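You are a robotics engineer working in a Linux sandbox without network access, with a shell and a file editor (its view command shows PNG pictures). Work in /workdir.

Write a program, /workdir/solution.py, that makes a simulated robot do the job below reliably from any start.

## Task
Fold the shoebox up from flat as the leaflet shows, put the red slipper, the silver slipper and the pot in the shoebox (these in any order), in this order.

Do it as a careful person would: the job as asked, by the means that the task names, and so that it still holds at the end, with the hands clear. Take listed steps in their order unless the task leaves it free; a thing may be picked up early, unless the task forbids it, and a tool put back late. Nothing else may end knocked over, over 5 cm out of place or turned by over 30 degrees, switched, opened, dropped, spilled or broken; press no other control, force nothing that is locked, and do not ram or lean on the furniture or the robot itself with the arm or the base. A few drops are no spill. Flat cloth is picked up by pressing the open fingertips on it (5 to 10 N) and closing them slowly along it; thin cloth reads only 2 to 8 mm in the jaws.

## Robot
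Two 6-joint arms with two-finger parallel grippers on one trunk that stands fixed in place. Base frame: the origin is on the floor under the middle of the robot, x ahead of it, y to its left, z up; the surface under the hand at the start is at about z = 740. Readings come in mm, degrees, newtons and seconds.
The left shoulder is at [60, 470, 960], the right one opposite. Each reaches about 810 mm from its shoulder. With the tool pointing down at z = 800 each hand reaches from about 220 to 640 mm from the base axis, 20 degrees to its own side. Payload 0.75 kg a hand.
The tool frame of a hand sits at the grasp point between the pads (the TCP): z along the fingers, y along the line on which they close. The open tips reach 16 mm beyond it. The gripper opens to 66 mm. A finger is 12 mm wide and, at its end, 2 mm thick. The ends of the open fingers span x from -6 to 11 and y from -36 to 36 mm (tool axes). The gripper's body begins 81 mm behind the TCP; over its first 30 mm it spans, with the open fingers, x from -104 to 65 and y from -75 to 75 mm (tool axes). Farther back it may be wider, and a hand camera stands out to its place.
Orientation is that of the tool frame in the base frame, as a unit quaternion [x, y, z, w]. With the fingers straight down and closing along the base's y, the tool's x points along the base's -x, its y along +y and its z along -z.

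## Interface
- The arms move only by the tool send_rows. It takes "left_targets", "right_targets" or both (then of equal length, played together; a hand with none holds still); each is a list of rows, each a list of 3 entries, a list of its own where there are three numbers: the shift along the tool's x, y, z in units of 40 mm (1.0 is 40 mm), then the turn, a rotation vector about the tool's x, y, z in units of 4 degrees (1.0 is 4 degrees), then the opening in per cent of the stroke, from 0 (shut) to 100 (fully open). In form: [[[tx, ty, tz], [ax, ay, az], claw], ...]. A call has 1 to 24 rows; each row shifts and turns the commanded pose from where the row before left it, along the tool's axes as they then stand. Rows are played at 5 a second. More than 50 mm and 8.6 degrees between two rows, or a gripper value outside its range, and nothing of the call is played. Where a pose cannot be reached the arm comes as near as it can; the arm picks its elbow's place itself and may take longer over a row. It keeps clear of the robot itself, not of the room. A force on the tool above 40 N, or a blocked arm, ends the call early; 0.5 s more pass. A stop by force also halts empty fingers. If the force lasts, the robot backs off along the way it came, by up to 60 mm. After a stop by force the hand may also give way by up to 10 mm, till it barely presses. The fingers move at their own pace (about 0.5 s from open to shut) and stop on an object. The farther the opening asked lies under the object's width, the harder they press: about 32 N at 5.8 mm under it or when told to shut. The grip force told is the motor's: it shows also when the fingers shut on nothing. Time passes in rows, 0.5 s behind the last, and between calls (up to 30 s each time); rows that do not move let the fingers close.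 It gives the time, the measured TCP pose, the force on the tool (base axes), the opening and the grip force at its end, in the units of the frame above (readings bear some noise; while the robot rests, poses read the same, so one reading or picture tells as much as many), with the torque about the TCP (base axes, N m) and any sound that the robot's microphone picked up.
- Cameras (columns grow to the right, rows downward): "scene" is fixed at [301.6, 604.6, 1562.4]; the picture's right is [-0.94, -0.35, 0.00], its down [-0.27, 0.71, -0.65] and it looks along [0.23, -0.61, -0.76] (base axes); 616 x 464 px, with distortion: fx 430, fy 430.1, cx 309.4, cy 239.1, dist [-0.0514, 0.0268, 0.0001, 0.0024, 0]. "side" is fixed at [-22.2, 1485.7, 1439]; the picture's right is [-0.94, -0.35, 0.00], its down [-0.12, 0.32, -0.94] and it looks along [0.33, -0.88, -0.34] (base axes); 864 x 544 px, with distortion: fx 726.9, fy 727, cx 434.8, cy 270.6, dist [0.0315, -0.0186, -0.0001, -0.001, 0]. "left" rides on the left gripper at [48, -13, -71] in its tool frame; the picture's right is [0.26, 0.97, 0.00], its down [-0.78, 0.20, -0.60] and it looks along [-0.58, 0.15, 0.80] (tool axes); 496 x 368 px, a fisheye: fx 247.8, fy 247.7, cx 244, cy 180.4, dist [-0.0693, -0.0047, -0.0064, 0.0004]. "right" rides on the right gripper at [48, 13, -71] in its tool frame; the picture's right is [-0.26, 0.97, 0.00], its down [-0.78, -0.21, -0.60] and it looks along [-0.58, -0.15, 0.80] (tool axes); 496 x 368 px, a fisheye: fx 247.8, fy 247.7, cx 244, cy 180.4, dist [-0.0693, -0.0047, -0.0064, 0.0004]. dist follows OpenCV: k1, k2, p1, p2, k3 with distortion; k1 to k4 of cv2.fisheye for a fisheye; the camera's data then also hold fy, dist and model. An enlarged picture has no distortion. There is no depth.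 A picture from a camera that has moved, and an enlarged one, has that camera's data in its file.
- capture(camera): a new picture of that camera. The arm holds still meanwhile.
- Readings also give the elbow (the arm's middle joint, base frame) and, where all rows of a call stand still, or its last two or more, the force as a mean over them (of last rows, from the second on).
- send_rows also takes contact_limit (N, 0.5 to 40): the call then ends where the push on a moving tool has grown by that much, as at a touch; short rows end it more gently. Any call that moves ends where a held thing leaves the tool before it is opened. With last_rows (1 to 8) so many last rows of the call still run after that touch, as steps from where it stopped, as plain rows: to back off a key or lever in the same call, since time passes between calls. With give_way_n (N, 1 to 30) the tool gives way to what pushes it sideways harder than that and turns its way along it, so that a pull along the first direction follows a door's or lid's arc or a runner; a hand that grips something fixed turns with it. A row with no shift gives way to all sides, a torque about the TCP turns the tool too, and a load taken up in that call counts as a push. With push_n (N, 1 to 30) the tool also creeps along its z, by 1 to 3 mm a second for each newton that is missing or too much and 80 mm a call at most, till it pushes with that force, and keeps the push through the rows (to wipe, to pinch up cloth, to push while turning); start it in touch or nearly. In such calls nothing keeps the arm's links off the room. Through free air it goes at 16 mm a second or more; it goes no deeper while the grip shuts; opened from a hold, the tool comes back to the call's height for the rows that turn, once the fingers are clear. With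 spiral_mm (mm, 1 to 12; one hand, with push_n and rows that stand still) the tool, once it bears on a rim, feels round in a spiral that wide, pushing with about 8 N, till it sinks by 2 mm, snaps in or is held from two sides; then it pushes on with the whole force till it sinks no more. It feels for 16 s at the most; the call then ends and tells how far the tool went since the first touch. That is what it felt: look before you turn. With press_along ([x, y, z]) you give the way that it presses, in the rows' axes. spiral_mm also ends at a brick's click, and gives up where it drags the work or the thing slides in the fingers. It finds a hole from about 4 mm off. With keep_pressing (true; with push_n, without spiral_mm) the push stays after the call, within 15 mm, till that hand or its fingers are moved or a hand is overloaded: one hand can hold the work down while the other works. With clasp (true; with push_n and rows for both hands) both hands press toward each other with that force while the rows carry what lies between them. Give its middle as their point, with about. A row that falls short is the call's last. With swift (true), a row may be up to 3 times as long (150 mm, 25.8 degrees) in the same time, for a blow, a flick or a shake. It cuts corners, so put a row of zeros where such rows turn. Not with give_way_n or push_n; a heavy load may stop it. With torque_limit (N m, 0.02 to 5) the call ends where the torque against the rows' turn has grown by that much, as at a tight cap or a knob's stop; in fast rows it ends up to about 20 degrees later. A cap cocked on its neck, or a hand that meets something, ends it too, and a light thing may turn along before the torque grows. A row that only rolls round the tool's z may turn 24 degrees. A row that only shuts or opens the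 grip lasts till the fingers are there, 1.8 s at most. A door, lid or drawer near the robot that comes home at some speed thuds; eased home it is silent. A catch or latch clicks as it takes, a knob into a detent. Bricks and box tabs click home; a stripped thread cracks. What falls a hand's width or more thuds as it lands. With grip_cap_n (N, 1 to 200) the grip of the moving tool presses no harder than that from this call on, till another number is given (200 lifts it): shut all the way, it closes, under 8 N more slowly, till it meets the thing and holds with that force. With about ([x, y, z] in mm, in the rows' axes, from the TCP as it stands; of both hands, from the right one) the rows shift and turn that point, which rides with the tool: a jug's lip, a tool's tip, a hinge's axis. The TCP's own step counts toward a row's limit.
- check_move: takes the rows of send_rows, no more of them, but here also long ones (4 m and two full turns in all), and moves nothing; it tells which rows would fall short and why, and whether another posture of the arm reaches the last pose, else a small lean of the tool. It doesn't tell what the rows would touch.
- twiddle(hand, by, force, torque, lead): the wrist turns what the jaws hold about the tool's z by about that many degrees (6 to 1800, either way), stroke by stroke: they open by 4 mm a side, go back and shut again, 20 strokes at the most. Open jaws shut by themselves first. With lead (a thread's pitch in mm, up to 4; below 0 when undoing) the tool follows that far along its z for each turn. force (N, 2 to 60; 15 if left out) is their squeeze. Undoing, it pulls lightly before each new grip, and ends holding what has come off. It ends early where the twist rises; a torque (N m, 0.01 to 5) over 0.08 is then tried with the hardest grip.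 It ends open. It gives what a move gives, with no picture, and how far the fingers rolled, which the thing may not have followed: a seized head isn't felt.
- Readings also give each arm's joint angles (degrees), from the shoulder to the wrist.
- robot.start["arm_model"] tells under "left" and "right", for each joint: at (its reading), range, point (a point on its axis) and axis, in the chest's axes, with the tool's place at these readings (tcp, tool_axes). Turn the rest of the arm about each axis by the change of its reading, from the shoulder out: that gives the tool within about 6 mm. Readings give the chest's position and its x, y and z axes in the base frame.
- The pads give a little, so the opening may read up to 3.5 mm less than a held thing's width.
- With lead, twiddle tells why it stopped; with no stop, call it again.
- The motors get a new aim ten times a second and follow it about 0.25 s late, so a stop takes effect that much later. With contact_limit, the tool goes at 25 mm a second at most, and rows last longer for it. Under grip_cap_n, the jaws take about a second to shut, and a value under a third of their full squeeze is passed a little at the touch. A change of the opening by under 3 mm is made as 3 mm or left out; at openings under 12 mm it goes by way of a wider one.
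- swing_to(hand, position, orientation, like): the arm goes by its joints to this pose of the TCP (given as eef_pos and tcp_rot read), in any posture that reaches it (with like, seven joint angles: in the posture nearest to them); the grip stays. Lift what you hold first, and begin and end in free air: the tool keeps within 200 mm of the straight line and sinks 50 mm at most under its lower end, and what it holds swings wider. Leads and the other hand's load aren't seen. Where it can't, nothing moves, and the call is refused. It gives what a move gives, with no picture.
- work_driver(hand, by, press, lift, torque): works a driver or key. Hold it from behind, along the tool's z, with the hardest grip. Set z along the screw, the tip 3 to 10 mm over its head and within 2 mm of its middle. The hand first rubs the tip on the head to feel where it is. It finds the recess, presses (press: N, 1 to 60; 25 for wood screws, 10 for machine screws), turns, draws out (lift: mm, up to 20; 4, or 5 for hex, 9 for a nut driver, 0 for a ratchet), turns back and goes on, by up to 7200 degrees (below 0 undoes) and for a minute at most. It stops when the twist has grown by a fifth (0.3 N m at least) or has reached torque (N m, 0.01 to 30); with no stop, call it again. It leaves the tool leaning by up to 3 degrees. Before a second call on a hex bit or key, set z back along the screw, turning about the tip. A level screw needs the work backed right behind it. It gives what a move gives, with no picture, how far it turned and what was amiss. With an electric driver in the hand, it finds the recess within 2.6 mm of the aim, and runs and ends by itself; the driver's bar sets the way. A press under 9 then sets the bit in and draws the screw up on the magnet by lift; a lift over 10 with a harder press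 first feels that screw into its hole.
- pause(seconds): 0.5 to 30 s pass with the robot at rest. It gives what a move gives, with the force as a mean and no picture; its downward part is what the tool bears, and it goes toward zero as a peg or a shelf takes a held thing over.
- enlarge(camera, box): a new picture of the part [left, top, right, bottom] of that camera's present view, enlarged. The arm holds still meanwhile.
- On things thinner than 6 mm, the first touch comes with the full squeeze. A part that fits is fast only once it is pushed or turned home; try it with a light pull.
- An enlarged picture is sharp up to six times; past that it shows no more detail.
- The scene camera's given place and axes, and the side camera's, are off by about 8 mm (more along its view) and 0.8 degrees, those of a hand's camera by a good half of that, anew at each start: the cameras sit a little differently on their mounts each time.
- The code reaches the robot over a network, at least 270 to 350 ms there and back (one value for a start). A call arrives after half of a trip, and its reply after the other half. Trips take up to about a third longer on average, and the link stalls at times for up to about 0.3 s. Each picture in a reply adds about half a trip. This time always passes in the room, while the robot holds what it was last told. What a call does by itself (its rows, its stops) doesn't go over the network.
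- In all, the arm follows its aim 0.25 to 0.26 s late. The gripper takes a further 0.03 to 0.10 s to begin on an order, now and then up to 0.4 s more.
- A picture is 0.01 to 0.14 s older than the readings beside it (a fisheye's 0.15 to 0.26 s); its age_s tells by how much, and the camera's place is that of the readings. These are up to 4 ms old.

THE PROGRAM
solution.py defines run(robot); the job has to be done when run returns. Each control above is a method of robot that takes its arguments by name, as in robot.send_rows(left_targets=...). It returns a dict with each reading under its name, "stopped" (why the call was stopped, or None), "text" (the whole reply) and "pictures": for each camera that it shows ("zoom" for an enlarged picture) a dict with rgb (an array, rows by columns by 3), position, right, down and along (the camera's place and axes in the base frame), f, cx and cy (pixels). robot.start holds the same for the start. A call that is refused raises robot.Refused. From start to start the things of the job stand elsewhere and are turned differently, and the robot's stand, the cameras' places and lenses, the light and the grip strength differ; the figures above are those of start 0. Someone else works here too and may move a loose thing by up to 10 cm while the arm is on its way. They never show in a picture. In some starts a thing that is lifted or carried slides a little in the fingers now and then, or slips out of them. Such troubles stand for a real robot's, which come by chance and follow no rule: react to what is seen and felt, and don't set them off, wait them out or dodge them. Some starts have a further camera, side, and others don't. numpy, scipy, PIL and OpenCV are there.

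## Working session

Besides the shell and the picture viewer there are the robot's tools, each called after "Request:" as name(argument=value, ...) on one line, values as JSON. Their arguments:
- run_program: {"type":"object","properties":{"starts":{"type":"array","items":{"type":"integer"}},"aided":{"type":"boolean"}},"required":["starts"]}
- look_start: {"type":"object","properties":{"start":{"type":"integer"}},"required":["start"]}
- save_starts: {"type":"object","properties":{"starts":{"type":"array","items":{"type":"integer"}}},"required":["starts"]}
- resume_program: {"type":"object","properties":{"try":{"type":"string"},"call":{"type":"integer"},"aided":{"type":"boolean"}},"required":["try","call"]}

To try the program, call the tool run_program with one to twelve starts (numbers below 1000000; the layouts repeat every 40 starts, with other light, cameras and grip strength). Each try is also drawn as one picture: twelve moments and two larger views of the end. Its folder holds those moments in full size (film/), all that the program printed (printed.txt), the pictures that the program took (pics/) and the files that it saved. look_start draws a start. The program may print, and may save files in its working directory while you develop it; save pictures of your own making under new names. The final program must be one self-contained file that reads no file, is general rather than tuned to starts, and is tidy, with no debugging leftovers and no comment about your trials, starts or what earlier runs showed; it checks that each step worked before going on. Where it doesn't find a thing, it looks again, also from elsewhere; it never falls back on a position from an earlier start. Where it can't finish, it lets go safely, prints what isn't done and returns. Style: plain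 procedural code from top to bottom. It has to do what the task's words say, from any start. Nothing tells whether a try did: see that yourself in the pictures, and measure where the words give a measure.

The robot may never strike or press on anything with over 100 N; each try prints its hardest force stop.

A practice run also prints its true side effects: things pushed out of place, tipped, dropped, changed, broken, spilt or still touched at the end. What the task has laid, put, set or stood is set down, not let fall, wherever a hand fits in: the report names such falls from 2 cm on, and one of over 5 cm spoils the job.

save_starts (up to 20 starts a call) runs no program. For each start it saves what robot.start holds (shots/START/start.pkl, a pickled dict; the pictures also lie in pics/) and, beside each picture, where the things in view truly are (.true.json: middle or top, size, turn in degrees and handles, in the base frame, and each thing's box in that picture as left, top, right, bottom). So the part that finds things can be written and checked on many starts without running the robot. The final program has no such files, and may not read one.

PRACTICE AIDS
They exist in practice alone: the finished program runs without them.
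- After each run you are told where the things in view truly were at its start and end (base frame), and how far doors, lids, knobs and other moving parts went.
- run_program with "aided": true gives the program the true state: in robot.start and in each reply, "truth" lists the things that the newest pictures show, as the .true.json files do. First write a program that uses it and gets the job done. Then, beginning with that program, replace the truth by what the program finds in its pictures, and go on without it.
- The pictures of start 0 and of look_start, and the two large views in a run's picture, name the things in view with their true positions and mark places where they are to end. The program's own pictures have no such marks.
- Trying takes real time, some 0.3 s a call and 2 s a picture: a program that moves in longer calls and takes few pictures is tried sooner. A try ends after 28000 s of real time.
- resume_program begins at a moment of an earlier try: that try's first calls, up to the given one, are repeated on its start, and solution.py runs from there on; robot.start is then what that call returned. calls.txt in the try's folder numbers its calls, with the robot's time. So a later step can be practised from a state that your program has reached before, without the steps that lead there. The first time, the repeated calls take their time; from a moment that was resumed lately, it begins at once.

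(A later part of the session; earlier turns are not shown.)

```bash
cd /workdir && cat src/b_see.py
```

```text
# ---------------------------------------------------------------- pictures

# The map of the table: its near right corner, its size in cells and the size of a cell.
MAP_X, MAP_Y, MAP_SHAPE, CELL = 60.0, -720.0, (200, 360), 4.0


def ramp(values, low, high):
    return np.clip((values - low) / (high - low), 0, 1)


def glare_in(shot):
    """How far a picture is overexposed, from 0 to 1."""
    return ramp(np.percentile(shot['rgb'][..., 1], 75), 230, 248)


def picture(camera):
    """A new picture, with the camera's best known pose. Where the camera overexposes, the darkest of a few is kept."""
    shots = []
    while len(shots) < 4 and all(glare_in(shot) > 0.5 for shot in shots):
        shots.append(S.robot.capture(camera=camera)['pictures'][camera])
    shot = min(shots, key=lambda shot: shot['rgb'].mean())
    light = np.log(cv2.GaussianBlur(shot['rgb'].astype(np.float32), (0, 0), 0.7) + 8)
    view = SimpleNamespace(camera=camera, lens=shot, pose=camera_frame(shot), light=light, glare=glare_in(shot))
    red, green, blue = np.moveaxis(light, -1, 0)
    # Red is the first colour to be cut off; on the wood and on the box alike it is truly brighter than green.
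    unclipped = np.where(red > np.log(258), np.maximum(red, green + 0.13 * view.glare), red)
    view.magenta = unclipped + blue - 2 * green
    view.lit = red > np.percentile(red, 80) - 1.15
    if camera in HANDS:
        view.q = joints_for(camera, view.pose @ np.linalg.inv(S.arm[camera].mount))
        view.pose = camera_pose(camera, view.q, S.arm[camera].errors)
    return view


def camera_frame(shot):
    axes = np.column_stack([shot['right'], shot['down'], shot['along']])
    return frame(Rotation.from_matrix(axes).as_matrix(), shot['position'])


def camera_pose(hand, q, errors):
    return true_pose(hand, q, errors) @ nudge(errors[12:]) @ S.arm[hand].mount


def cast(eye, points, level=TABLE):
    """Where the lines of sight to these points cross a level."""
    return (eye + (points - eye) * ((eye[2] - level) / (eye[2] - points[..., 2:])))[..., :2]


def pixels(view, points, pose=None):
    """Where points of the base frame show in the picture; far outside it if they do not."""
    lens, pose = view.lens, view.pose if pose is None else pose
    x, y, z = np.moveaxis((points - pose[:3, 3]) @ pose[:3, :3], -1, 0)
    k = lens.get('dist', np.zeros(5))
    angle = np.arctan2(np.hypot(x, y), z)
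    if lens.get('model') == 'fisheye':
        scale = angle * np.polyval([k[3], k[2], k[1], k[0], 1], angle ** 2) / (np.hypot(x, y) + 1e-9)
        a, b, unseen = x * scale, y * scale, angle > 1.0
    else:
        a, b, unseen = x / np.maximum(z, 1), y / np.maximum(z, 1), angle > 0.85
        r2 = a * a + b * b
        gain = np.polyval([k[4], k[1], k[0], 1], r2)
        a, b = a * gain + 2 * k[2] * a * b + k[3] * (r2 + 2 * a * a), b * gain + 2 * k[3] * a * b + k[2] * (r2 + 2 * b * b)
    place = np.stack([lens['f'] * a + lens['cx'], lens.get('fy', lens['f']) * b + lens['cy']], -1)
    for level in (PLATFORM_LOW, PLATFORM_Z):
        unseen |= cast(pose[:3, 3], points, level)[..., 0] < PLATFORM_X
    place[unseen] = -1000
    return place


def sample(image, places, outside=0.0):
    return map_coordinates(image.astype(np.float32), [places[..., 1], places[..., 0]], order=1, cval=outside)


def disc(radius):
    return cv2.getStructuringElement(cv2.MORPH_ELLIPSE, (2 * radius + 1, 2 * radius + 1))


def map_points():
    i, j = np.indices(MAP_SHAPE)
    return np.stack([MAP_X + i * CELL, MAP_Y + j * CELL, np.full(MAP_SHAPE, TABLE)], -1)


def on_map(layer, points):
    """The values of a map at points of the base frame."""
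    return map_coordinates(layer, [(points[..., 0] - MAP_X) / CELL, (points[..., 1] - MAP_Y) / CELL], order=1, mode='nearest')


# ---------------------------------------------------------------- the box

CARD = 1.7
HALF_WIDTH, HALF_LENGTH, EAR_HINGE, WALL = 76.0, 105.7, 103.4, 57.0
WALL_EDGE, FLAP_EDGE = 133.2, 223.0
WALL_NAME = {-1: 'front', 1: 'back'}
# Creasing a long wall bends its ears outward by about this angle.
EAR_SPLAY = -38


def box_panels():
    """Each panel of the blank: its parent, the direction in which it leaves it, its hinge's distance
    from the middle, and its outline as it lies flat, beginning at one end of the hinge."""
    panels = {'floor': (None, U, 0, [(-76, -105.7), (76, -105.7), (76, 105.7), (-76, 105.7)])}
    ear = np.array([(131.7, 103.4), (128.5, 152), (116, 174.3), (82, 174.3), (78.3, 170.5), (78.3, 103.4)])
    for across, wall in WALL_NAME.items():
        outline = np.array([(76, -103.4), (133.2, -103.4), (133.2, 103.4), (76, 103.4)]) * [across, 1]
        panels[wall] = ('floor', U * across, HALF_WIDTH, outline)
        for hand, s in SIDE.items():
            panels[f'{hand} {wall} ear'] = (wall, V * s, EAR_HINGE, ear * [across, s])
    for hand, s in SIDE.items():
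        parent = 'floor'
        for name, near, far, wide, narrow in (('outer', 105.7, 162.7, 77.2, 77.2), ('top', 162.7, 167.6, 74.5, 74.5),
                                              ('inner', 167.6, 223, 74.5, 71)):
            outline = np.array([(wide, near), (narrow, far), (-narrow, far), (-wide, near)]) * [1, s]
            panels[f'{hand} {name}'] = (parent, V * s, near, outline)
            parent = f'{hand} {name}'
    return {name: SimpleNamespace(parent=parent, out=out, hinge=hinge, outline=np.c_[outline, np.zeros(len(outline))])
            for name, (parent, out, hinge, outline) in panels.items()}


PANELS = box_panels()


def panel_frames(place, folds):
    """For each panel, the frame that carries its flat outline to where it stands."""
    frames = {}
    for name, panel in PANELS.items():
        if panel.parent is None:
            frames[name] = shifted(on_table(place), W * CARD / 2)
        else:
            turn = Rotation.from_rotvec(np.cross(panel.out, W) * np.radians(folds[name])).as_matrix()
            frames[name] = frames[panel.parent] @ frame(turn, (np.eye(3) - turn) @ panel.out * panel.hinge)
    return frames


def faces(eye, place, folds):
    """As panel_frames, for the face of each panel that is turned to the eye."""
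    return {name: shifted(T, T[:3, 2] * CARD / 2 * np.sign((eye - T[:3, 3]) @ T[:3, 2]))
            for name, T in panel_frames(place, folds).items()}


def shadow(eye, place, folds, cell, size):
    """The part of the table that the box hides from the eye, as a square map round the box's middle."""
    mask = np.zeros((size, size), np.uint8)
    for name, T in faces(eye, place, folds).items():
        corners = (cast(eye, apply(T, PANELS[name].outline)) - place[:2]) / cell + size // 2
        cv2.fillConvexPoly(mask, np.round(corners[:, ::-1] * 16).astype(np.int32), 1, shift=4)
    return mask


def box_cover(points, place, folds, eye):
    """Whether the box hides these points of the table from the eye."""
    cells = np.moveaxis(points[..., :2] - place[:2], -1, 0) / 2 + 250
    return map_coordinates(shadow(eye, place, folds, 2.0, 500), cells, order=0)


def edge_marks(name):
    """Marks along a flat panel's edges: each a point, one beside it on the edge and one inside the panel."""
    outline, marks = PANELS[name].outline, []
    for a, b in zip(outline, np.roll(outline, -1, 0)):
        length = np.linalg.norm(b - a)
        if length < 9:
            continue
        along = (b - a) / length
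        inward = np.cross(W, along) * np.sign(np.cross(W, along) @ (outline.mean(0) - a))
        for point in a + np.linspace(2.5, length - 2.5, int(length / 4))[:, None] * along:
            tab = abs(point[1]) > FLAP_EDGE - 1 and 24 < abs(point[0]) < 57
            if not tab:
                marks.append([point, point + along, point + inward])
    return np.array(marks)


MARKS = {name: edge_marks(name) for name in PANELS}


def outline_marks(eye, place, folds):
    """For each panel, the marks that the eye sees against the table."""
    mask, chosen = shadow(eye, place, folds, 1.0, 900), {}
    for name, T in faces(eye, place, folds).items():
        point, beside, inside = np.moveaxis(cast(eye, apply(T, MARKS[name])), 1, 0)
        normal = (beside - point)[:, ::-1] * [1, -1]
        length = np.linalg.norm(normal, axis=1)
        normal /= length[:, None] + 1e-9
        depth = (normal * (inside - point)).sum(1)
        free = (abs(depth) > 0.2) & (length > 0.7)
        for distance in (3, 7):
            beyond = point - normal * np.sign(depth)[:, None] * distance - place[:2] + 450
            free &= map_coordinates(mask, beyond.T, order=0) == 0
        chosen[name] = MARKS[name][free]
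    return chosen


def pink_at(view, points):
    """How far these points show in the box's colour (1) or in another (-1)."""
    return sample(np.clip((view.magenta - 0.05) / 0.1, -1, 1) * view.lit, pixels(view, points))


def search_box(views, place, folds, shift, turn):
    """The place within `shift` and `turn` of the given one where the box best covers the pink in the pictures."""
    size, best = 161, (-np.inf, place)
    pink = np.pad(np.clip(sum(pink_at(view, map_points()) for view in views), -1, 1), size // 2)
    near = np.linalg.norm(map_points()[..., :2] - place[:2], axis=-1) <= shift
    for angle in place[2] + np.arange(-turn, turn + 1, 3):
        mask = shadow(views[0].pose[:3, 3], np.r_[place[:2], angle], folds, CELL, size)
        template = 2.0 * mask - cv2.dilate(mask, np.ones((17, 17), np.uint8))
        score = np.where(near, cv2.matchTemplate(pink, template.astype(np.float32), cv2.TM_CCORR) / abs(template).sum(), -1)
        cell = np.unravel_index(score.argmax(), MAP_SHAPE)
        if score[cell] > best[0]:
            best = score[cell], np.r_[map_points()[cell][:2], angle]
    return best[1], best[0]


def fit_edges(view, project, spread, radii):
    """Find the parameters x, of about the given spread, that lay the marks project(x) on the edges of the pink.
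    Gives them, their covariance, and for each mark whether it could be seen and whether it lies on an edge."""
    x = np.zeros(len(spread))
    for radius in radii:
        point, beside, inside = np.moveaxis(project(x), 1, 0)
        normal = (beside - point)[:, ::-1] * [1, -1]
        normal /= np.linalg.norm(normal, axis=1, keepdims=True) + 1e-9
        normal *= -np.sign((normal * (inside - point)).sum(1, keepdims=True))
        offsets = np.arange(-radius - 1.5, radius + 1.6, 0.5)
        line = point[:, None] + normal[:, None] * offsets[:, None]
        magenta, lit = np.minimum(sample(view.magenta, line), 0.45), sample(view.lit, line) > 0.5
        visible = lit[:, 6:] & lit[:, :-6]
        fall = (magenta[:, :-6] - magenta[:, 6:]) * visible * (magenta[:, 6:] < 0.15)
        found = fall.max(1) > max(0.08, 0.4 * np.percentile(fall.max(1), 90)) * max(0.4, 1 - 1.5 * view.glare)
        near_best = abs(np.arange(fall.shape[1]) - fall.argmax(1)[:, None]) <= 4
        peak = np.maximum(fall - 0.6 * fall.max(1, keepdims=True), 0) * near_best
        target = point + normal * ((peak @ offsets[3:-3]) / (peak.sum(1) + 1e-9))[:, None]
        prior = np.diag((max(1, radius / 2) / spread) ** 2)
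        for _ in range(3):
            now = project(x)[:, 0]
            miss = ((now - target) * normal).sum(1)
            slope = np.stack([((project(x + step)[:, 0] - now) * normal).sum(1) / 0.05 for step in np.eye(len(x)) * 0.05], 1)
            weight = found * (abs(slope).max(1) < 100) / (1 + (miss / max(0.6, radius / 4)) ** 2)
            information = slope.T @ (slope * weight[:, None]) + prior
            x -= np.linalg.solve(information, slope.T @ (weight * miss) + prior @ x)
    return x, np.linalg.inv(information), visible.mean(1) > 0.8, found & (abs(miss) < 1.5)


# ---------------------------------------------------------------- finding the blank and calibrating the hands

# Poses for calibration: the camera's u, v and height over the blank, the way it faces, and the hand's lean
# toward that way and to the left of it. They are given for the left hand.
CALIBRATION_VIEWS = ((0, 170, 320, -90, 0, 0), (-30, 130, 290, 0, 10, 0), (0, 110, 290, 80, 20, 0), (-40, 60, 210, 45, 0, 22),
                     (0, 210, 220, -90, -22, 0), (-90, 100, 210, -30, -10, -20), (60, 140, 220, -140, 15, 20),
                     (40, 130, 300, -185, 15, 0))
ERROR_SPREAD = np.array([0.4, 0.4, 0.4, 2, 2.5, 2, 5, 5, 2, 0.3, 0.3, 0.3, 4, 4, 4, 0.5, 0.5, 0.5])


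def view_pose(hand, eye, facing, lean, side_lean=0):
    """A tool pose with the camera at `eye`, or as near to it as the arm can bring it, ahead of the platform."""
    eye = np.r_[max(eye[0], PLATFORM_X + 70), eye[1:]]
    back = W + np.tan(np.radians(lean)) * heading(facing) + np.tan(np.radians(side_lean)) * heading(facing + 90)
    T = tool_pose(NO_FORCE, -back, heading(facing + 90))
    T = shifted(T, eye - apply(T, S.arm[hand].mount[:3, 3]))
    shifts = np.array([r * heading(a) for r in range(0, 300, 10) for a in range(0, 360, 15)])
    poses = np.repeat(T[None], len(shifts), 0)
    poses[:, :3, 3] += shifts
    return poses[np.argmax(np.minimum(slack(hand, poses), 5))]


def find_blank():
    """Roughly where the flat blank lies."""
    views = [picture('scene')]
    for ahead, aside in ((350, 200), (450, 300), (300, 450)):
        for hand, s in SIDE.items():
            travel(hand, view_pose(hand, np.array([ahead, aside * s, TABLE + 360]), -80 * s, 5), OPEN)
            views.append(picture(hand))
            park(hand)
        place, score = search_box(views, np.array([400.0, 0, 0]), S.folds, 400, 90)
        if score > 0.4:
            return place
    raise Stuck('the flat shoebox is not to be seen')


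def measure_camera(view, place, radii):
    """The camera's pose in the frame of the flat blank, and its covariance; None if the blank does not show well."""
    view.pose = camera_pose(view.camera, view.q, S.arm[view.camera].errors)
    chosen = outline_marks(view.pose[:3, 3], place, S.folds)
    marks = apply(shifted(on_table(place), W * CARD), np.concatenate(list(chosen.values())))
    pivot = shifted(np.eye(4), W * 250)

    def pose(x):
        return view.pose @ pivot @ nudge(x) @ np.linalg.inv(pivot)

    spread = np.repeat([1.2, 0.25], 3) * radii[0]
    x, covariance, visible, matched = fit_edges(view, lambda x: pixels(view, marks, pose(x)), spread, radii)
    if matched.sum() < max(50, 0.5 * visible.sum()):
        return None
    return SimpleNamespace(view=view, pose=np.linalg.inv(on_table(place)) @ pose(x) @ pivot, pivot=pivot,
                           whiten=np.linalg.inv(np.linalg.cholesky(covariance + np.diag([0.5] * 3 + [0.1] * 3) ** 2)))


def fit_errors(sights):
    """Fit the blank's place and both arms' errors to the measured camera poses. Gives each sight's misfit."""
    def misfits(x):
        errors, rows = dict(zip(HANDS, x[3:].reshape(2, -1))), []
        for sight in sights:
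            hand = sight.view.camera
            off = np.linalg.inv(on_table(x[:3]) @ sight.pose) @ camera_pose(hand, sight.view.q, errors[hand]) @ sight.pivot
            rows.append(sight.whiten @ np.r_[off[:3, 3], np.degrees(Rotation.from_matrix(off[:3, :3]).as_rotvec())])
        return np.array(rows)

    start = np.r_[S.place, S.arm['left'].errors, S.arm['right'].errors]
    x = least_squares(lambda x: np.r_[misfits(x).ravel(), x[3:] / np.tile(ERROR_SPREAD, 2)], start,
                      loss='soft_l1', f_scale=2, max_nfev=12).x
    S.place = x[:3]
    for hand, errors in zip(HANDS, x[3:].reshape(2, -1)):
        S.arm[hand].errors = errors
        S.arm[hand].goal = true_pose(hand, S.arm[hand].q)
    return np.sqrt((misfits(x) ** 2).mean(1))


def calibrate():
    """Learn from pictures of the blank how far the hands truly are from their readings. Gives the pictures."""
    for _ in range(3):
        S.place, views, sights = find_blank(), [], []
        for hand, s in SIDE.items():
            for u, v, height, facing, lean, side_lean in CALIBRATION_VIEWS:
                eye = apply(on_table(S.place), [u, v * s, height])
                travel(hand, view_pose(hand, eye, facing * s, lean, side_lean * s))
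                views.append(picture(hand))
                sight = measure_camera(views[-1], search_box(views[-1:], S.place, S.folds, 120, 12)[0], (16, 12, 8, 5, 3, 3))
                if sight:
                    sights.append(sight)
                    if sum(other.view.camera == hand for other in sights) in (1, 3):
                        fit_errors(sights)
            park(hand)
        for _ in range(2):
            good = [sight for sight, misfit in zip(sights, fit_errors(sights)) if misfit < 2.5] if sights else []
            if good:
                fit_errors(good)
            sights = list(filter(None, (measure_camera(view, S.place, (8, 5, 3, 3)) for view in views)))
        if all(sum(sight.view.camera == hand for sight in good) >= 6 for hand in HANDS):
            return views
        for hand in HANDS:
            S.arm[hand].errors = np.zeros(18)
            S.arm[hand].goal = true_pose(hand, S.arm[hand].q)
    raise Stuck('the hands cannot be calibrated on the flat shoebox')


def map_table(views):
    """Map how far each point lies inside the table's near edge, and how far it lies from the leaflet."""
    points = map_points()
    blank = box_cover(points, S.place, S.folds, W * 1e5) > 0
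    near = np.linalg.norm(points[..., :2] - S.place[:2], axis=-1) < 380
    layers = []
    for view in views:
        place = pixels(view, points)
        lit = sample(view.lit, place) > 0.99
        red, green, blue = (sample(view.light[..., k], place) for k in range(3))
        if (blank & lit).any():
            yellow = green - blue - np.median((green - blue)[blank & lit])
            layer = [yellow / np.percentile(yellow[near & lit], 75), red - np.median(red[near & lit])]
            layers.append(np.ma.array(layer, mask=[~lit, ~lit]))
    wood, bright = np.ma.median(np.ma.array(layers), 0).filled(-1)
    y = np.arange(-500, 500, 10.0)

    def step_at(edge):
        line = np.stack([edge[0] + edge[1] * y, y], -1)
        return np.percentile(on_map(bright + 0.25 * wood, line + [5, 0]) - on_map(bright + 0.25 * wood, line - [5, 0]), 35)

    edges = np.array([(x, slope) for x in range(130, int(S.place[0]) - 60, 2) for slope in np.arange(-0.1, 0.1, 0.005)])
    steps = np.array([step_at(edge) for edge in edges])
    farthest = edges[steps >= min(0.07, steps.max()), 0].max()
    x, slope = edges[np.argmax(steps * (edges[:, 0] > farthest - 14))]
    S.inside_table = points[..., 0] - x - slope * points[..., 1]
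    other = (wood < 0.55) & (wood > -1) & (points[..., 0] > S.place[0]) & (cv2.dilate(np.uint8(blank), disc(1)) == 0)
    _, labels, stats, _ = cv2.connectedComponentsWithStats(cv2.morphologyEx(np.uint8(other), cv2.MORPH_OPEN, disc(7)))
    large = 1 + np.flatnonzero(stats[1:, cv2.CC_STAT_AREA] * CELL ** 2 > 15000)
    leaflet = cv2.dilate(np.uint8(np.isin(labels, large)), disc(5)) & other
    S.off_leaflet = (distance_transform_edt(1 - leaflet) - distance_transform_edt(leaflet)) * CELL


def mask_fingers(views):
    """Note the part of each hand's picture that its open fingers leave free: there the table shows its colours."""
    for hand in HANDS:
        count = 0
        for view in (view for view in views if view.camera == hand):
            colourful = np.ptp(view.light, axis=-1)
            count = count + (view.lit & (colourful > 0.5 * np.median(colourful[view.lit])))
        _, labels, stats, _ = cv2.connectedComponentsWithStats(cv2.morphologyEx(np.uint8(count >= 2), cv2.MORPH_OPEN, disc(4)))
        free = np.uint8(labels == 1 + stats[1:, cv2.CC_STAT_AREA].argmax())
        S.arm[hand].clear_view = cv2.erode(cv2.morphologyEx(free, cv2.MORPH_CLOSE, disc(9)), disc(4))


def begin(robot):
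    S.robot, S.reply, S.heard, S.arm = robot, robot.start, '', {}
    S.folds = {name: 0.0 for name in PANELS if name != 'floor'}
    S.things, S.box_seen, S.doubt, S.caution = {}, True, None, 0
    for hand in HANDS:
        mount = np.linalg.inv(read_pose(hand)) @ camera_frame(robot.start['pictures'][hand])
        S.arm[hand] = SimpleNamespace(mount=mount, errors=np.zeros(18), jaws=opening(hand))
        take_stock(hand)
    for hand in HANDS:
        park(hand)
```

```bash
cd /workdir && cat src/c_look.py src/e_plan.py
```

```text
# ---------------------------------------------------------------- looking for the things

SLIPPERS = ('red slipper', 'silver slipper')
THINGS = SLIPPERS + ('pot',)
# One side of a slipper's rim from toe to heel, and points on its toe cap: along it, across it and up.
SLIPPER_RIM = [(-60, 3, 12), (-55, 11, 12), (-47, 17, 12), (-36, 21, 13), (-22, 23, 16), (-10, 21, 20), (0, 19, 21),
               (12, 17, 24), (25, 15, 27), (38, 12, 30), (50, 8, 33), (58, 3, 35)]
TOE_CAP = [(-52, 5, 16), (-44, 12, 18), (-26, 14, 22), (-25, 4, 25)]


def shape_of(name):
    """A thing's size, points on it as it shows from above, points just beside it, and the score of a full match."""
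    if name == 'pot':
        ring = np.array([heading(a) for a in range(0, 360, 30)])
        lid, beside = np.r_[ring * 15, ring[::2] * 8] + W * 39, ring * 23 + W * 39
        return SimpleNamespace(length=37, width=37, on=lid, off=beside, turns=[0], full=1.0)
    rim, cap = (np.r_[half, np.multiply(half, [1, -1, 1])] for half in (SLIPPER_RIM, TOE_CAP))
    outward = np.c_[rim[:, 0] - rim[:, 0].clip(-38, 46), rim[:, 1], 0 * rim[:, 2]]
    beside = rim + 9 * outward / np.linalg.norm(outward, axis=1, keepdims=True)
    return SimpleNamespace(length=127, width=52, on=np.r_[rim, cap], off=beside, turns=range(0, 360, 10), full=0.85)


SHAPES = {name: shape_of(name) for name in THINGS}


def grid(*axes):
    return np.stack(np.meshgrid(*axes, indexing='ij'), -1).reshape(-1, len(axes))


def busy_map(view):
    """How sharply the brightness changes at each pixel."""
    grey = view.light.mean(-1)
    return np.hypot(cv2.Sobel(grey, cv2.CV_32F, 1, 0), cv2.Sobel(grey, cv2.CV_32F, 0, 1)) / 8


def off_walls(view):
    """The pixels that no standing part of the box covers, nor the unfinished blank where glare shows it white."""
    mask = np.ones(view.lit.shape, np.uint8)
    for name, T in panel_frames(S.place, S.folds).items():
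        if abs(T[2, 2]) < 0.9 or view.glare > 0.5 and S.folds['left outer'] < 45:
            outline = PANELS[name].outline
            for pixel in pixels(view, apply(T, grid(*map(np.arange, outline.min(0), outline.max(0) + 1, [3] * 3)))):
                cv2.circle(mask, pixel.astype(int).tolist(), 6, 0, -1)
    return mask


def thing_evidence(view, table):
    """For each thing, how much each pixel looks like it. Colours are taken against that of the wood."""
    place = pixels(view, table)
    place = place[(sample(S.arm[view.camera].clear_view & view.lit, place) > 0.99) & (sample(view.magenta, place) < 0.1)]
    if len(place) < 20:
        return {}
    red, green, blue = (view.light[..., k] - np.median(sample(view.light[..., k], place)) for k in range(3))
    busy = busy_map(view)
    busy = ramp(cv2.GaussianBlur(busy, (0, 0), 0.8) - np.median(sample(busy, place)), 0.01, 0.05)
    near_red = cv2.dilate(ramp(red - green, 0.3, 0.7), disc(3))
    pink = view.light @ [1, -2, 1] + max(0, -np.median(sample(view.magenta, place)) - 0.15)
    pale = ramp(blue - green, 0.08, 0.17) * ramp(pink, 0.18, 0.08)
    return {'red slipper': np.maximum(busy * near_red, ramp(red - green, 0.9, 1.2)),
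            'silver slipper': np.maximum(busy, pale) * (1 - 0.7 * near_red) * ramp(red - green, 0.7, 0.3),
            'pot': pale * ramp(green, -0.5, -0.2)}


def match_shape(view, evidence, shape, poses):
    """How well the shape fits at each of the poses (x, y, turn). What cannot be seen counts against it."""
    clear = S.arm[view.camera].clear_view & cv2.dilate(np.uint8(view.lit), disc(12))

    def mean_at(points, unseen):
        flat = (poses[:, :2] @ [1, 1j])[:, None] + np.exp(1j * np.radians(poses[:, 2:])) * (points[:, :2] @ [1, 1j])
        points = np.stack([flat.real, flat.imag, TABLE + points[:, 2] + 0 * flat.real], -1)
        values = sample(cv2.GaussianBlur(np.where(clear, evidence, unseen), (0, 0), 0.8), pixels(view, points), unseen)
        return np.where(on_map(S.off_leaflet, cast(view.pose[:3, 3], points)) > 0, values, unseen).mean(1)

    return mean_at(shape.on, 0.0) - 0.7 * mean_at(shape.off, 0.7)


def spot_things(view, before_walls=False):
    """The things that show in a hand's picture; against the box's walls only with `before_walls`."""
    offsets = grid(*[np.arange(-330, 331, 6.0)] * 2)
    spots = view.pose[:2, 3] + offsets[np.hypot(*offsets.T) < 0.9 * (view.pose[2, 3] - TABLE)]
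    spots = spots[(on_map(S.inside_table, spots) > 5) & (on_map(S.off_leaflet, spots) > 10)]
    table, free, found = np.c_[spots, np.full(len(spots), TABLE)], before_walls or off_walls(view), {}
    for name, evidence in thing_evidence(view, table).items():
        shape, evidence = SHAPES[name], evidence * free
        nearby = cv2.blur(evidence * S.arm[view.camera].clear_view, (41, 41) if name in SLIPPERS else (15, 15))
        likely = spots[np.argsort(-sample(nearby, pixels(view, table + W * shape.on[:, 2].mean())))[:900]]
        poses = np.c_[np.repeat(likely, len(shape.turns), 0), np.tile(shape.turns, len(likely))]
        for size in (2, 0.7, 0):
            scores = match_shape(view, evidence, shape, poses)
            best = poses[scores.argmax()]
            poses = best + size * grid(*[np.arange(-3, 4)] * 3)
        found[name] = SimpleNamespace(centre=best[:2], turn=best[2], length=shape.length, width=shape.width,
                                      score=scores.max() / shape.full)
    least = 0.62 + 0.16 * view.glare
    return {name: thing for name, thing in found.items()
            if thing.score > least and not any(other.score > thing.score and overlap(thing, other) for other in found.values())}


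def distance_to(thing, points):
    """How far points lie from a thing's outline."""
    axis, half = heading(thing.turn)[:2], (thing.length - thing.width) / 2
    offset = points[..., :2] - thing.centre
    return np.linalg.norm(offset - np.clip(offset @ axis, -half, half)[..., None] * axis, axis=-1) - thing.width / 2


def overlap(thing, other):
    return min(distance_to(other, thing.centre), distance_to(thing, other.centre)) < 5


def look_down(spot, choice):
    """A picture from above a spot on the table, taken by the hand on that side in its best, second or third pose."""
    hand = 'left' if spot[1] > 0 else 'right'
    poses = [view_pose(hand, np.r_[spot, TABLE + 250], facing * SIDE[hand], 15) for facing in (0, 45, 90)]
    poses.sort(key=lambda T: np.linalg.norm(apply(T, S.arm[hand].mount[:3, 3])[:2] - spot) // 10)
    park(OTHER[hand])
    travel(hand, poses[choice], OPEN)
    return picture(hand)


def find_thing(name, glimpses=()):
    """Look for a thing where it was last seen or glimpsed, and then all over the table, till it shows straight below."""
    glimpsed = sorted((things[name] for things in glimpses if name in things), key=lambda thing: -thing.score)
    spots = [S.things[name].centre] * 3 if name in S.things else [thing.centre for thing in glimpsed]
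    tour = grid(np.arange(250.0, 600, 110), np.arange(-600.0, 601, 150))
    tour = tour[(on_map(S.inside_table, tour) > 0) & (on_map(S.off_leaflet, tour) > 40)]
    spots += sorted(tour, key=lambda spot: np.linalg.norm(spot - (spots[0] if spots else S.place[:2])))
    visited = []
    while spots:
        spot = spots.pop(0)
        visits = sum(np.linalg.norm(spot - other) < 30 for other in visited)
        if visits < 3:
            visited.append(spot)
            thing = spot_things(look_down(spot, visits)).get(name)
            if thing and np.linalg.norm(thing.centre - spot) < 40:
                S.things[name] = thing
                return thing
            if thing:
                spots.insert(0, thing.centre)
    raise Stuck(f'the {name} is not to be seen')


# ---------------------------------------------------------------- looking at the box

# Where a hand looks at its own end of the box from, given as for the calibration.
VANTAGES = ((0, 140, 280, 75, 20, 0), (-110, 150, 250, 75, 20, 15), (90, 190, 260, 75, 25, -15))


def picture_of_box(hand, vantage):
    u, v, height, facing, lean, side_lean = vantage
    s = SIDE[hand]
    pose = view_pose(hand, apply(on_table(S.place), [u, v * s, height]), S.place[2] + facing * s, lean, side_lean * s)
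    if step_count(S.arm[hand].goal, pose, 20, 10) > 1:
        travel(hand, pose, OPEN)
    view = picture(hand)
    view.lit = view.lit & (S.arm[hand].clear_view > 0)
    return view


def has_clicked():
    """Whether both tabs of the end wall in work have clicked home."""
    return S.heard.count('click') >= 2


def with_angles(part, angles):
    """The folds with a part at these angles: a wall's or an ear's one, or an end's outer wall and the bend at its top."""
    folds = {**S.folds, part: angles[0]}
    if part in WALL_NAME.values():
        folds.update({f'{hand} {part} ear': np.interp(angles[0], [60, 85], [0, EAR_SPLAY]) for hand in HANDS})
    if 'outer' in part:
        folds.update({part.replace('outer', name): angles[1] / 2 for name in ('top', 'inner')})
    return folds


def scan_part(views, part):
    """Set a part to the angles at which the box best covers the pink, and its raised edges lie on sharp lines."""
    cell, size, evidence = 1.5, 400, []
    table = np.c_[S.place[:2] + (grid(*[np.arange(size)] * 2) - size // 2) * cell, np.full(size * size, TABLE)]
    for view in views:
        pink = pink_at(view, table) * (on_map(S.off_leaflet, table) > 0)
        sharp = (ramp(cv2.GaussianBlur(busy_map(view), (0, 0), 1.2), 0.02, 0.09) - 0.3) * S.arm[view.camera].clear_view
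        evidence.append((view, pink.reshape(size, size) * cell ** 2, sharp))
    edged = part.replace('outer', 'inner')

    def agreement(angles):
        folds = with_angles(part, angles)
        marks = apply(panel_frames(S.place, folds)[edged], MARKS[edged][:, 0])
        marks = marks[marks[:, 2] > TABLE + 25]
        return sum((pink * shadow(view.pose[:3, 3], S.place, folds, cell, size)).sum()
                   + 20 * sample(sharp, pixels(view, marks)).sum() for view, pink, sharp in evidence)

    if 'outer' in part:
        choices = grid(np.arange(0, 121, 7.5), np.arange(0, 181, 20))
    else:
        choices = grid(np.arange(-45 if 'ear' in part else 0, 131, 3))
    for step in (3, 1, 0):
        best = max(choices, key=agreement)
        changes = grid(*[np.arange(-2, 3), np.arange(-4, 5, 2)][:len(best)])
        choices = np.clip(best + step * changes, -50 * ('ear' in part), 180)
    if 'outer' in part and 70 < best[0] < 106 and (best[1] > 130 or has_clicked()):
        best = 90, 180
    S.folds = with_angles(part, best)


def fit_box(view):
    """Fit the box's place and its standing walls and ears to its outline. Gives the share of the outline that fits."""
    hand, eye = view.camera, view.pose[:3, 3]
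    free = [name for name in ('front', 'back', f'{hand} front ear', f'{hand} back ear') if abs(S.folds[name]) > 20]
    spread = np.r_[8, 8, 3, np.full(len(free), 0.7 if S.folds[f'{hand} outer'] > 75 else 3)]
    chosen = outline_marks(eye, S.place, S.folds)

    def state(x):
        return S.place + x[:3], {**S.folds, **{name: S.folds[name] + change for name, change in zip(free, x[3:])}}

    def project(x):
        return pixels(view, np.concatenate([apply(T, chosen[name]) for name, T in faces(eye, *state(x)).items()]))

    x, _, visible, matched = fit_edges(view, project, spread, (10, 7, 5, 3, 3))
    S.place, S.folds = state(x)
    return matched.sum() / max(40, visible.sum())


def read_box(views, expected, part):
    """Find the angles of the part in doubt and the box's place by turns. Gives the share of the outline that fits."""
    upright = {wall: 90 for wall in WALL_NAME.values() if expected[wall] > 75}
    for _ in range(2):
        S.folds = {**expected, **upright}
        if part:
            scan_part(views, part)
        share = fit_box(views[0])
    return share


def look_at_box(hand):
    """Find where the box lies and how the part in doubt stands. If that is not as expected, look from two more sides."""
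    part = S.doubt if S.doubt and not S.doubt.startswith(OTHER[hand]) else None
    expected = dict(S.folds)
    for shift, turn in ((0, 0) if part else (130, 30), (130, 30), (130, 30), (400, 60), (130, 30)):
        views, before = [picture_of_box(hand, VANTAGES[0])], S.place
        if shift:
            wider = [picture('scene'), picture_of_box(hand, VANTAGES[1])] if shift > 200 else []
            S.place = search_box(views + wider, S.place, expected, shift, turn)[0]
        share = read_box(views, expected, part)
        surprise = max(abs(S.folds[name] - expected[name]) for name in expected) > 15
        if part and (share < 0.75 or surprise or 'outer' in part and not has_clicked()):
            share = read_box(views + [picture_of_box(hand, vantage) for vantage in VANTAGES[1:]], expected, part)
        if share > 0.65 and np.linalg.norm((S.place - before) * [1, 1, 3]) < 45:
            S.doubt, S.box_seen = None if part else S.doubt, True
            return
        if share < 0.4:
            S.place = before
    S.folds = expected
    raise Halted('the shoebox is not to be made out')
# ---------------------------------------------------------------- where to do each step

PLACES = grid(np.arange(280.0, 521, 10), np.arange(-200, 201, 10), np.arange(-30, 31, 10))
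PLACE_FRAMES = np.array([on_table(place) for place in PLACES])
FLOOR_CORNERS = PANELS['floor'].outline
# Where a hand holds the floor down while the other works on the far end: its u and v, and its lean.
FLOOR_PIN = (0, 50, 17)


def footprint(folds):
    """Points round the box, in its own frame."""
    corners = np.concatenate([apply(T, PANELS[name].outline) for name, T in panel_frames(np.zeros(3), folds).items()])
    hull = cv2.convexHull(corners[:, :2].astype(np.float32))[:, 0]
    rim = np.concatenate([np.linspace(a, b, 4, endpoint=False) for a, b in zip(hull, np.roll(hull, -1, 0))])
    return np.c_[rim, np.zeros(len(rim))]


def option(hand, pin, poses, support, reach):
    """A way to do a step with this hand: the other's pin and the poses that must be in reach, the points
    that must lie over the table, and where the fingers reach beyond the box."""
    pin = pin_pose(OTHER[hand], *pin)
    return SimpleNamespace(hand=hand, pin=pin, poses=[(hand, pose) for pose in poses] + [(OTHER[hand], pin)],
                           support=np.array(support), reach=np.array(reach))


def wall_step(across):
    name, out, options = WALL_NAME[across], U * across, []
    for hand, s in SIDE.items():
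        poses = [jaw_pose(hand, out, WALL_EDGE + 8, 0, OPEN, 8)]
        poses += [panel_pose(hand, out, HALF_WIDTH, angle, 26) for angle in (90, OVERBEND)]
        tip = out * (WALL_EDGE + 14) + V * s * WALL_GRIP
        options.append(option(hand, (-45 * across, 22, 20), poses, [tip, [-60, 50, 0], [-60, -50, 0]], [tip + out * 5]))
    result = {name: 90, f'left {name} ear': EAR_SPLAY, f'right {name} ear': EAR_SPLAY}
    return SimpleNamespace(name=f'the {name} wall', act=fold_wall, across=across, part=name, options=options,
                           result=result, bounds={name: (84, 110)})


def ear_step(hand, across):
    name = f'{hand} {WALL_NAME[across]} ear'
    poses = [ear_pose(hand, across, angle, max(angle, -15)) for angle in (EAR_SPLAY, *np.linspace(-15, OVERBEND, 10))]
    options = [option(hand, FLOOR_PIN, poses, FLOOR_CORNERS * 0.8, [poses[0][:3, 3] + U * across * 30])]
    return SimpleNamespace(name=f'the {name}', act=fold_ear, across=across, part=name, options=options,
                           result={name: 90}, bounds={name: (84, 115)})


def end_step(hand):
    out = V * SIDE[hand]
    spots = (FLAP_EDGE + 8, 0, OPEN, 8), (106, 105, 26), (60, 73, 26), (107, 5, 8, -8)
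    poses = [jaw_pose(hand, out, *spot) for spot in spots] + [roll_pose(hand, *tips)[0] for tips in ROLL] + [seat_pose(hand)]
    support, tip = [*FLOOR_CORNERS * 0.8, out * (FLAP_EDGE + 8) - U * 10], out * (FLAP_EDGE + 30)
    options = [option(hand, FLOOR_PIN, poses, support, [tip + U * 25, tip - U * 25])]
    layers = [f'{hand} {name}' for name in ('outer', 'top', 'inner')]
    result = dict.fromkeys(layers + [f'{hand} front ear', f'{hand} back ear'], 90)
    return SimpleNamespace(name=f'the {hand} end wall', act=fold_end, across=0, part=f'{hand} outer', options=options,
                           result=result, bounds=dict.fromkeys(layers, (75, 106)))


def packing_step():
    poses = [(hand, tool_pose([0, v * s, 8], -W, V)) for hand, s in SIDE.items() for v in (70, 16)]
    options = [SimpleNamespace(hand='left', poses=poses, support=FLOOR_CORNERS, reach=np.zeros((0, 3)))]
    return SimpleNamespace(name='packing', options=options, result={})


def all_steps():
    """The steps in the leaflet's order, each with the points round the box before it."""
    steps = [wall_step(1), wall_step(-1), *(ear_step(hand, across) for hand in HANDS for across in (-1, 1)),
             end_step('right'), end_step('left'), packing_step()]
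    folds = dict(S.folds)
    for step in steps:
        step.rim = footprint(folds)
        folds.update(step.result)
    return steps


def least_on(layer, frames, points):
    return on_map(layer, np.swapaxes(frames[:, :3, :3] @ points.T + frames[:, :3, 3:], 1, 2)).min(1)


def margins(step, frames):
    """For each option of the step and each place of the box, by how much (about mm) it can be done there."""
    return np.array([np.min([*(slack(hand, frames @ pose) for hand, pose in way_to.poses),
                             least_on(S.inside_table, frames, way_to.support),
                             least_on(S.off_leaflet, frames, np.r_[step.rim, way_to.reach]) - 6], 0)
                     for way_to in step.options])


def survey(steps):
    for step in steps:
        step.margin = margins(step, PLACE_FRAMES).max(0)


def best_option(step):
    return step.options[margins(step, on_table(S.place)[None]).argmax()]


def suits(step, place):
    return margins(step, on_table(place)[None]).max() >= min(3, step.margin.max() - 10)


def best_place(steps, place):
    """The place that suits the first step, and as many of the next ones as may be."""
    margin = np.minimum.accumulate([step.margin for step in steps])
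    count = max(1, (margin.max(1) >= 12).sum())
    way_there = np.linalg.norm((PLACES - place) * [1, 1, 3], axis=1)
    return PLACES[np.argmax(np.minimum(margin[count - 1], 30) - 0.03 * way_there)]


def route(start, end, rim):
    """Places from start to end, curving toward the robot as far as needed to keep off the leaflet."""
    shares = np.linspace(0, 1, 13)[:, None]
    routes = [start + (end - start) * shares - U * bow * np.sin(np.pi * shares) ** 0.7 for bow in (0, 15, 30, 50)]
    room = [least_on(S.off_leaflet, np.array([on_table(place) for place in places[2:-1]]), rim).min() for places in routes]
    return routes[np.argmax(np.minimum(room, 10))]


def drag_box(end):
    """Slide the box over the table under the fingertips of both hands. The one that goes farther presses harder."""
    places, poses = route(S.place, end, footprint(S.folds)), {}
    frames = np.array([on_table(place) for place in places])
    for hand in HANDS:
        spots = list(grid((0, -35, 35), [50], [17], (0, 90)))
        if all(abs(S.folds[f'{hand} {name}']) < 6 for name in ('outer', 'top', 'inner')):
            spots.extend(grid((0, -40, 40), (145, 195), (10, 20), (0, 45, 90)))

        def merit(spot):
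            pose = pin_pose(hand, *spot)
            room = min(slack(hand, frames @ pose).min(), least_on(S.inside_table, frames, pose[None, :3, 3]).min() - 15)
            return min(room, 20) - 0.02 * (abs(spot[1] - 145) + abs(spot[0]) + spot[2] + spot[3] / 10)

        poses[hand] = pin_pose(hand, *max(spots, key=merit))
    for hand in HANDS:
        if S.arm[hand].goal[1, 3] * SIDE[hand] < 300:
            park(hand)
    press_on(poses, DRAG_FORCE / 2)
    strides = {hand: np.diff((frames @ pose)[:, :3, 3], axis=0) for hand, pose in poses.items()}
    lengths = {hand: np.linalg.norm(stride, axis=1, keepdims=True) + 0.1 for hand, stride in strides.items()}
    paths = {}
    for hand, pose in poses.items():
        press = DRAG_FORCE * np.clip(2 * lengths[hand] / sum(lengths.values()), 0.45, 1.5)
        forces = (0.3 * strides[hand] / lengths[hand] - W) * press
        paths[hand] = [way(T @ pose, force=force) for T, force in zip(frames, [forces[0], *forces])]
    move_both(paths, mm=12, degrees=3)
    move_both({hand: [way(force=NO_FORCE), way(lifted(arm.goal, 15)), way(lifted(arm.goal, 110))]
               for hand, arm in S.arm.items()}, mm=18)
    S.place = end.copy()
```

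```bash
cd /workdir && cat src/f_pack.py
```

```text
# ---------------------------------------------------------------- moving the things

GRIP_FORCE, GRIP_HEIGHT, HOVER = 14, 7.0, 75.0
# Carried this high, a thing clears the box's rim even if it slides down to the fingertips.
OVER_RIM = 95.0
LEANS = [(along, across) for along in (0, -12, 12, -24, 24) for across in (0, -8, 8, -16, 16)]


def carry_path(start, end, lean):
    """Tool poses at the table's level between two grips (x, y, turn), the fingers leaning along and across the thing."""
    along, across = np.tan(np.radians(lean))
    z = TABLE + GRIP_HEIGHT + 15 * abs(across)
    return np.array([tool_pose([x, y, z], heading(turn) * along + heading(turn + 90) * across - W, heading(turn + 90))
                     for x, y, turn in np.linspace(start, end, 12)])


def in_box_frame(points):
    return (points - S.place[:2]) @ about_z(np.radians(S.place[2]))[:2, :2]


def inside_walls(points):
    """How far points lie inside the walls of the folded box."""
    return ([HALF_WIDTH, EAR_HINGE] - abs(in_box_frame(points))).min(-1)


def grips_on(name):
    """The grips (x, y, turn) that a thing allows, each with the room that its open fingertips have."""
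    thing, grips = S.things[name], []
    for turn in np.arange(0, 360, 20) if name == 'pot' else thing.turn + np.array([0, 180]):
        across, choices = heading(turn + 90)[:2], []
        for aside in (0, -7, 7):
            tips = thing.centre + np.outer(aside + np.array([-35, 35]), across)
            room = [distance_to(other, tips).min() - 7 for other in S.things.values() if other is not thing]
            if S.folds['front'] > 70:
                room.append((inside_walls(tips) * np.sign(inside_walls(thing.centre))).min() - 3)
            choices.append((np.r_[thing.centre + aside * across, turn], min(15, *room) - 0.6 * abs(aside)))
        grips.append(max(choices, key=lambda choice: choice[1]))
    return grips


def plan_carry(name, spot, end_turn):
    """The hand, the first and the last grip and the lean with which a thing is best brought to the spot."""
    best = (-np.inf,)
    for grip, room in grips_on(name):
        for change in [0] if end_turn is None else (end_turn - grip[2] + 90) % 180 - 90 + np.array([0, -180, 180]):
            for lean in LEANS:
                plan = grip, np.r_[spot, grip[2] + change], lean
                worth = room - np.abs(lean) @ [0.25, 0.8] - 0.01 * abs(change)
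                if worth + 15 > best[0]:
                    path = carry_path(*plan)
                    poses = np.array([path[0], path[-1], *(shifted(T, W * OVER_RIM) for T in path)])
                    for hand in HANDS:
                        reach = slack(hand, poses).min()
                        best = max(best, (worth + min(reach, 15) + 3 * min(reach, 0), hand, *plan), key=lambda plan: plan[0])
    return best[1:]


def hover_over(name, spot, end_turn):
    """Bring a hand over a thing and see that it is still there. Gives the hand and its path to the spot."""
    hand, start, end, lean = plan_carry(name, spot, end_turn)
    park(OTHER[hand])
    travel(hand, carry_path(start, end, lean)[0], OPEN, HOVER)
    view = picture(hand)
    for thing in filter(None, (spot_things(view, before_walls).get(name) for before_walls in (False, True))):
        change = np.r_[thing.centre - S.things[name].centre, 0 if name == 'pot' else (thing.turn - start[2] + 90) % 180 - 90]
        if abs(change).max() < 20:
            return hand, carry_path(start + change, end, lean)
    raise Halted(f'the {name} is no longer where it was')


def carry(name, spot, end_turn, floor, height):
    """Pick a thing up, carry it at this height and set it down at the spot."""
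    hand, path = hover_over(name, spot, end_turn)
    end = shifted(path[-1], W * floor)

    def holding(*waypoints, **options):
        move(hand, *waypoints, persist=0, **options)
        if opening(hand) < 18:
            raise Halted(f'the {name} is not in the jaws')

    try:
        move(hand, way(shifted(path[0], W * 55)), way(path[0]), mm=10)
        if astray(hand) > 8:
            raise Halted(f'the fingers do not get round the {name}')
        holding(way(jaws=0), wait=2, grip_cap_n=GRIP_FORCE)
        holding(way(shifted(path[0], W * height)), mm=12)
        holding(*(way(shifted(T, W * height)) for T in path[1:]), mm=25, degrees=8)
        holding(way(shifted(end, W * 10)), mm=12)
        holding(way(end, force=-2 * W), mm=4, wait=1)
        S.things[name].centre = np.array(spot)
        if astray(hand) > 18:
            raise Halted(f'the {name} does not come down in its place')
    except Halted:
        with suppress(Halted):
            if S.arm[hand].jaws == 0:
                holding(way(), wait=3)
                move(hand, way(shifted(S.arm[hand].goal, W * (end[2, 3] - S.arm[hand].goal[2, 3]))), mm=6, contact_limit=10)
        raise
    finally:
        let_go(hand, min(OPEN, opening(hand) + 10))


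def work_area(steps):
    """A map of how far each point lies from where the box and the fingers will go."""
    place, points = S.place, []
    for k, step in enumerate(steps):
        stations = [place]
        if not suits(step, place):
            stations = route(place, best_place(steps[k:], place), step.rim)
        place = stations[-1]
        points += [apply(on_table(station), step.rim) for station in stations]
        points += [apply(on_table(place), way_to.reach) for way_to in step.options]
    cells = (np.concatenate(points)[:, :2] - [MAP_X, MAP_Y]) / CELL
    area = cv2.fillConvexPoly(np.zeros(MAP_SHAPE, np.uint8), cv2.convexHull(np.int32(cells[:, ::-1].round())), 1)
    return distance_transform_edt(1 - area) * CELL


def set_aside(name, away):
    """Move a thing off the work area, if it lies there."""
    thing, points = find_thing(name), map_points()
    if away[distance_to(thing, points) < 0].min() > 25:
        return
    clear = [distance_to(other, points) - 35 for other in S.things.values() if other is not thing]
    room = np.min([away - 45, S.inside_table - 30, S.off_leaflet - 40, points[..., 0] - 230, *clear], 0) - thing.length / 2
    reach = 530 - np.linalg.norm((points - SHOULDER['left' if thing.centre[1] > 0 else 'right'])[..., :2], axis=-1)
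    cost = np.linalg.norm(points[..., :2] - thing.centre, axis=-1) - 20 * np.minimum(0, np.minimum(room, reach))
    carry(name, points.reshape(-1, 3)[cost.argmin(), :2], None, 0, 48)


def clear_table(steps):
    survey(steps)
    away = work_area(steps)
    for name in THINGS:
        attempt(set_aside, name, away)


def packing_slots():
    """Each thing's v in the box and its turn there: the slippers side by side, the pot in the end nearest to it."""
    along = {name: in_box_frame(thing.centre)[1] for name, thing in S.things.items()}
    side = np.sign(along['pot'])
    far, near = sorted(SLIPPERS, key=lambda name: along[name] * side)
    return {far: (-52 * side, 0), near: (13 * side, 0), 'pot': (67 * side, 90)}


def shows_in_box(name):
    return inside_walls(find_thing(name).centre) >= 15


def put_in(name, v, turn):
    """Set a thing down in the box. One that has slipped into it is laid right, if the fingers have room."""
    if not shows_in_box(name) or max(room for _, room in grips_on(name)) > -2:
        carry(name, apply(on_table(S.place), [0, v, 0])[:2], S.place[2] + turn, CARD, OVER_RIM)
        if not shows_in_box(name):
            raise Halted(f'the {name} has not landed in the shoebox')
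```

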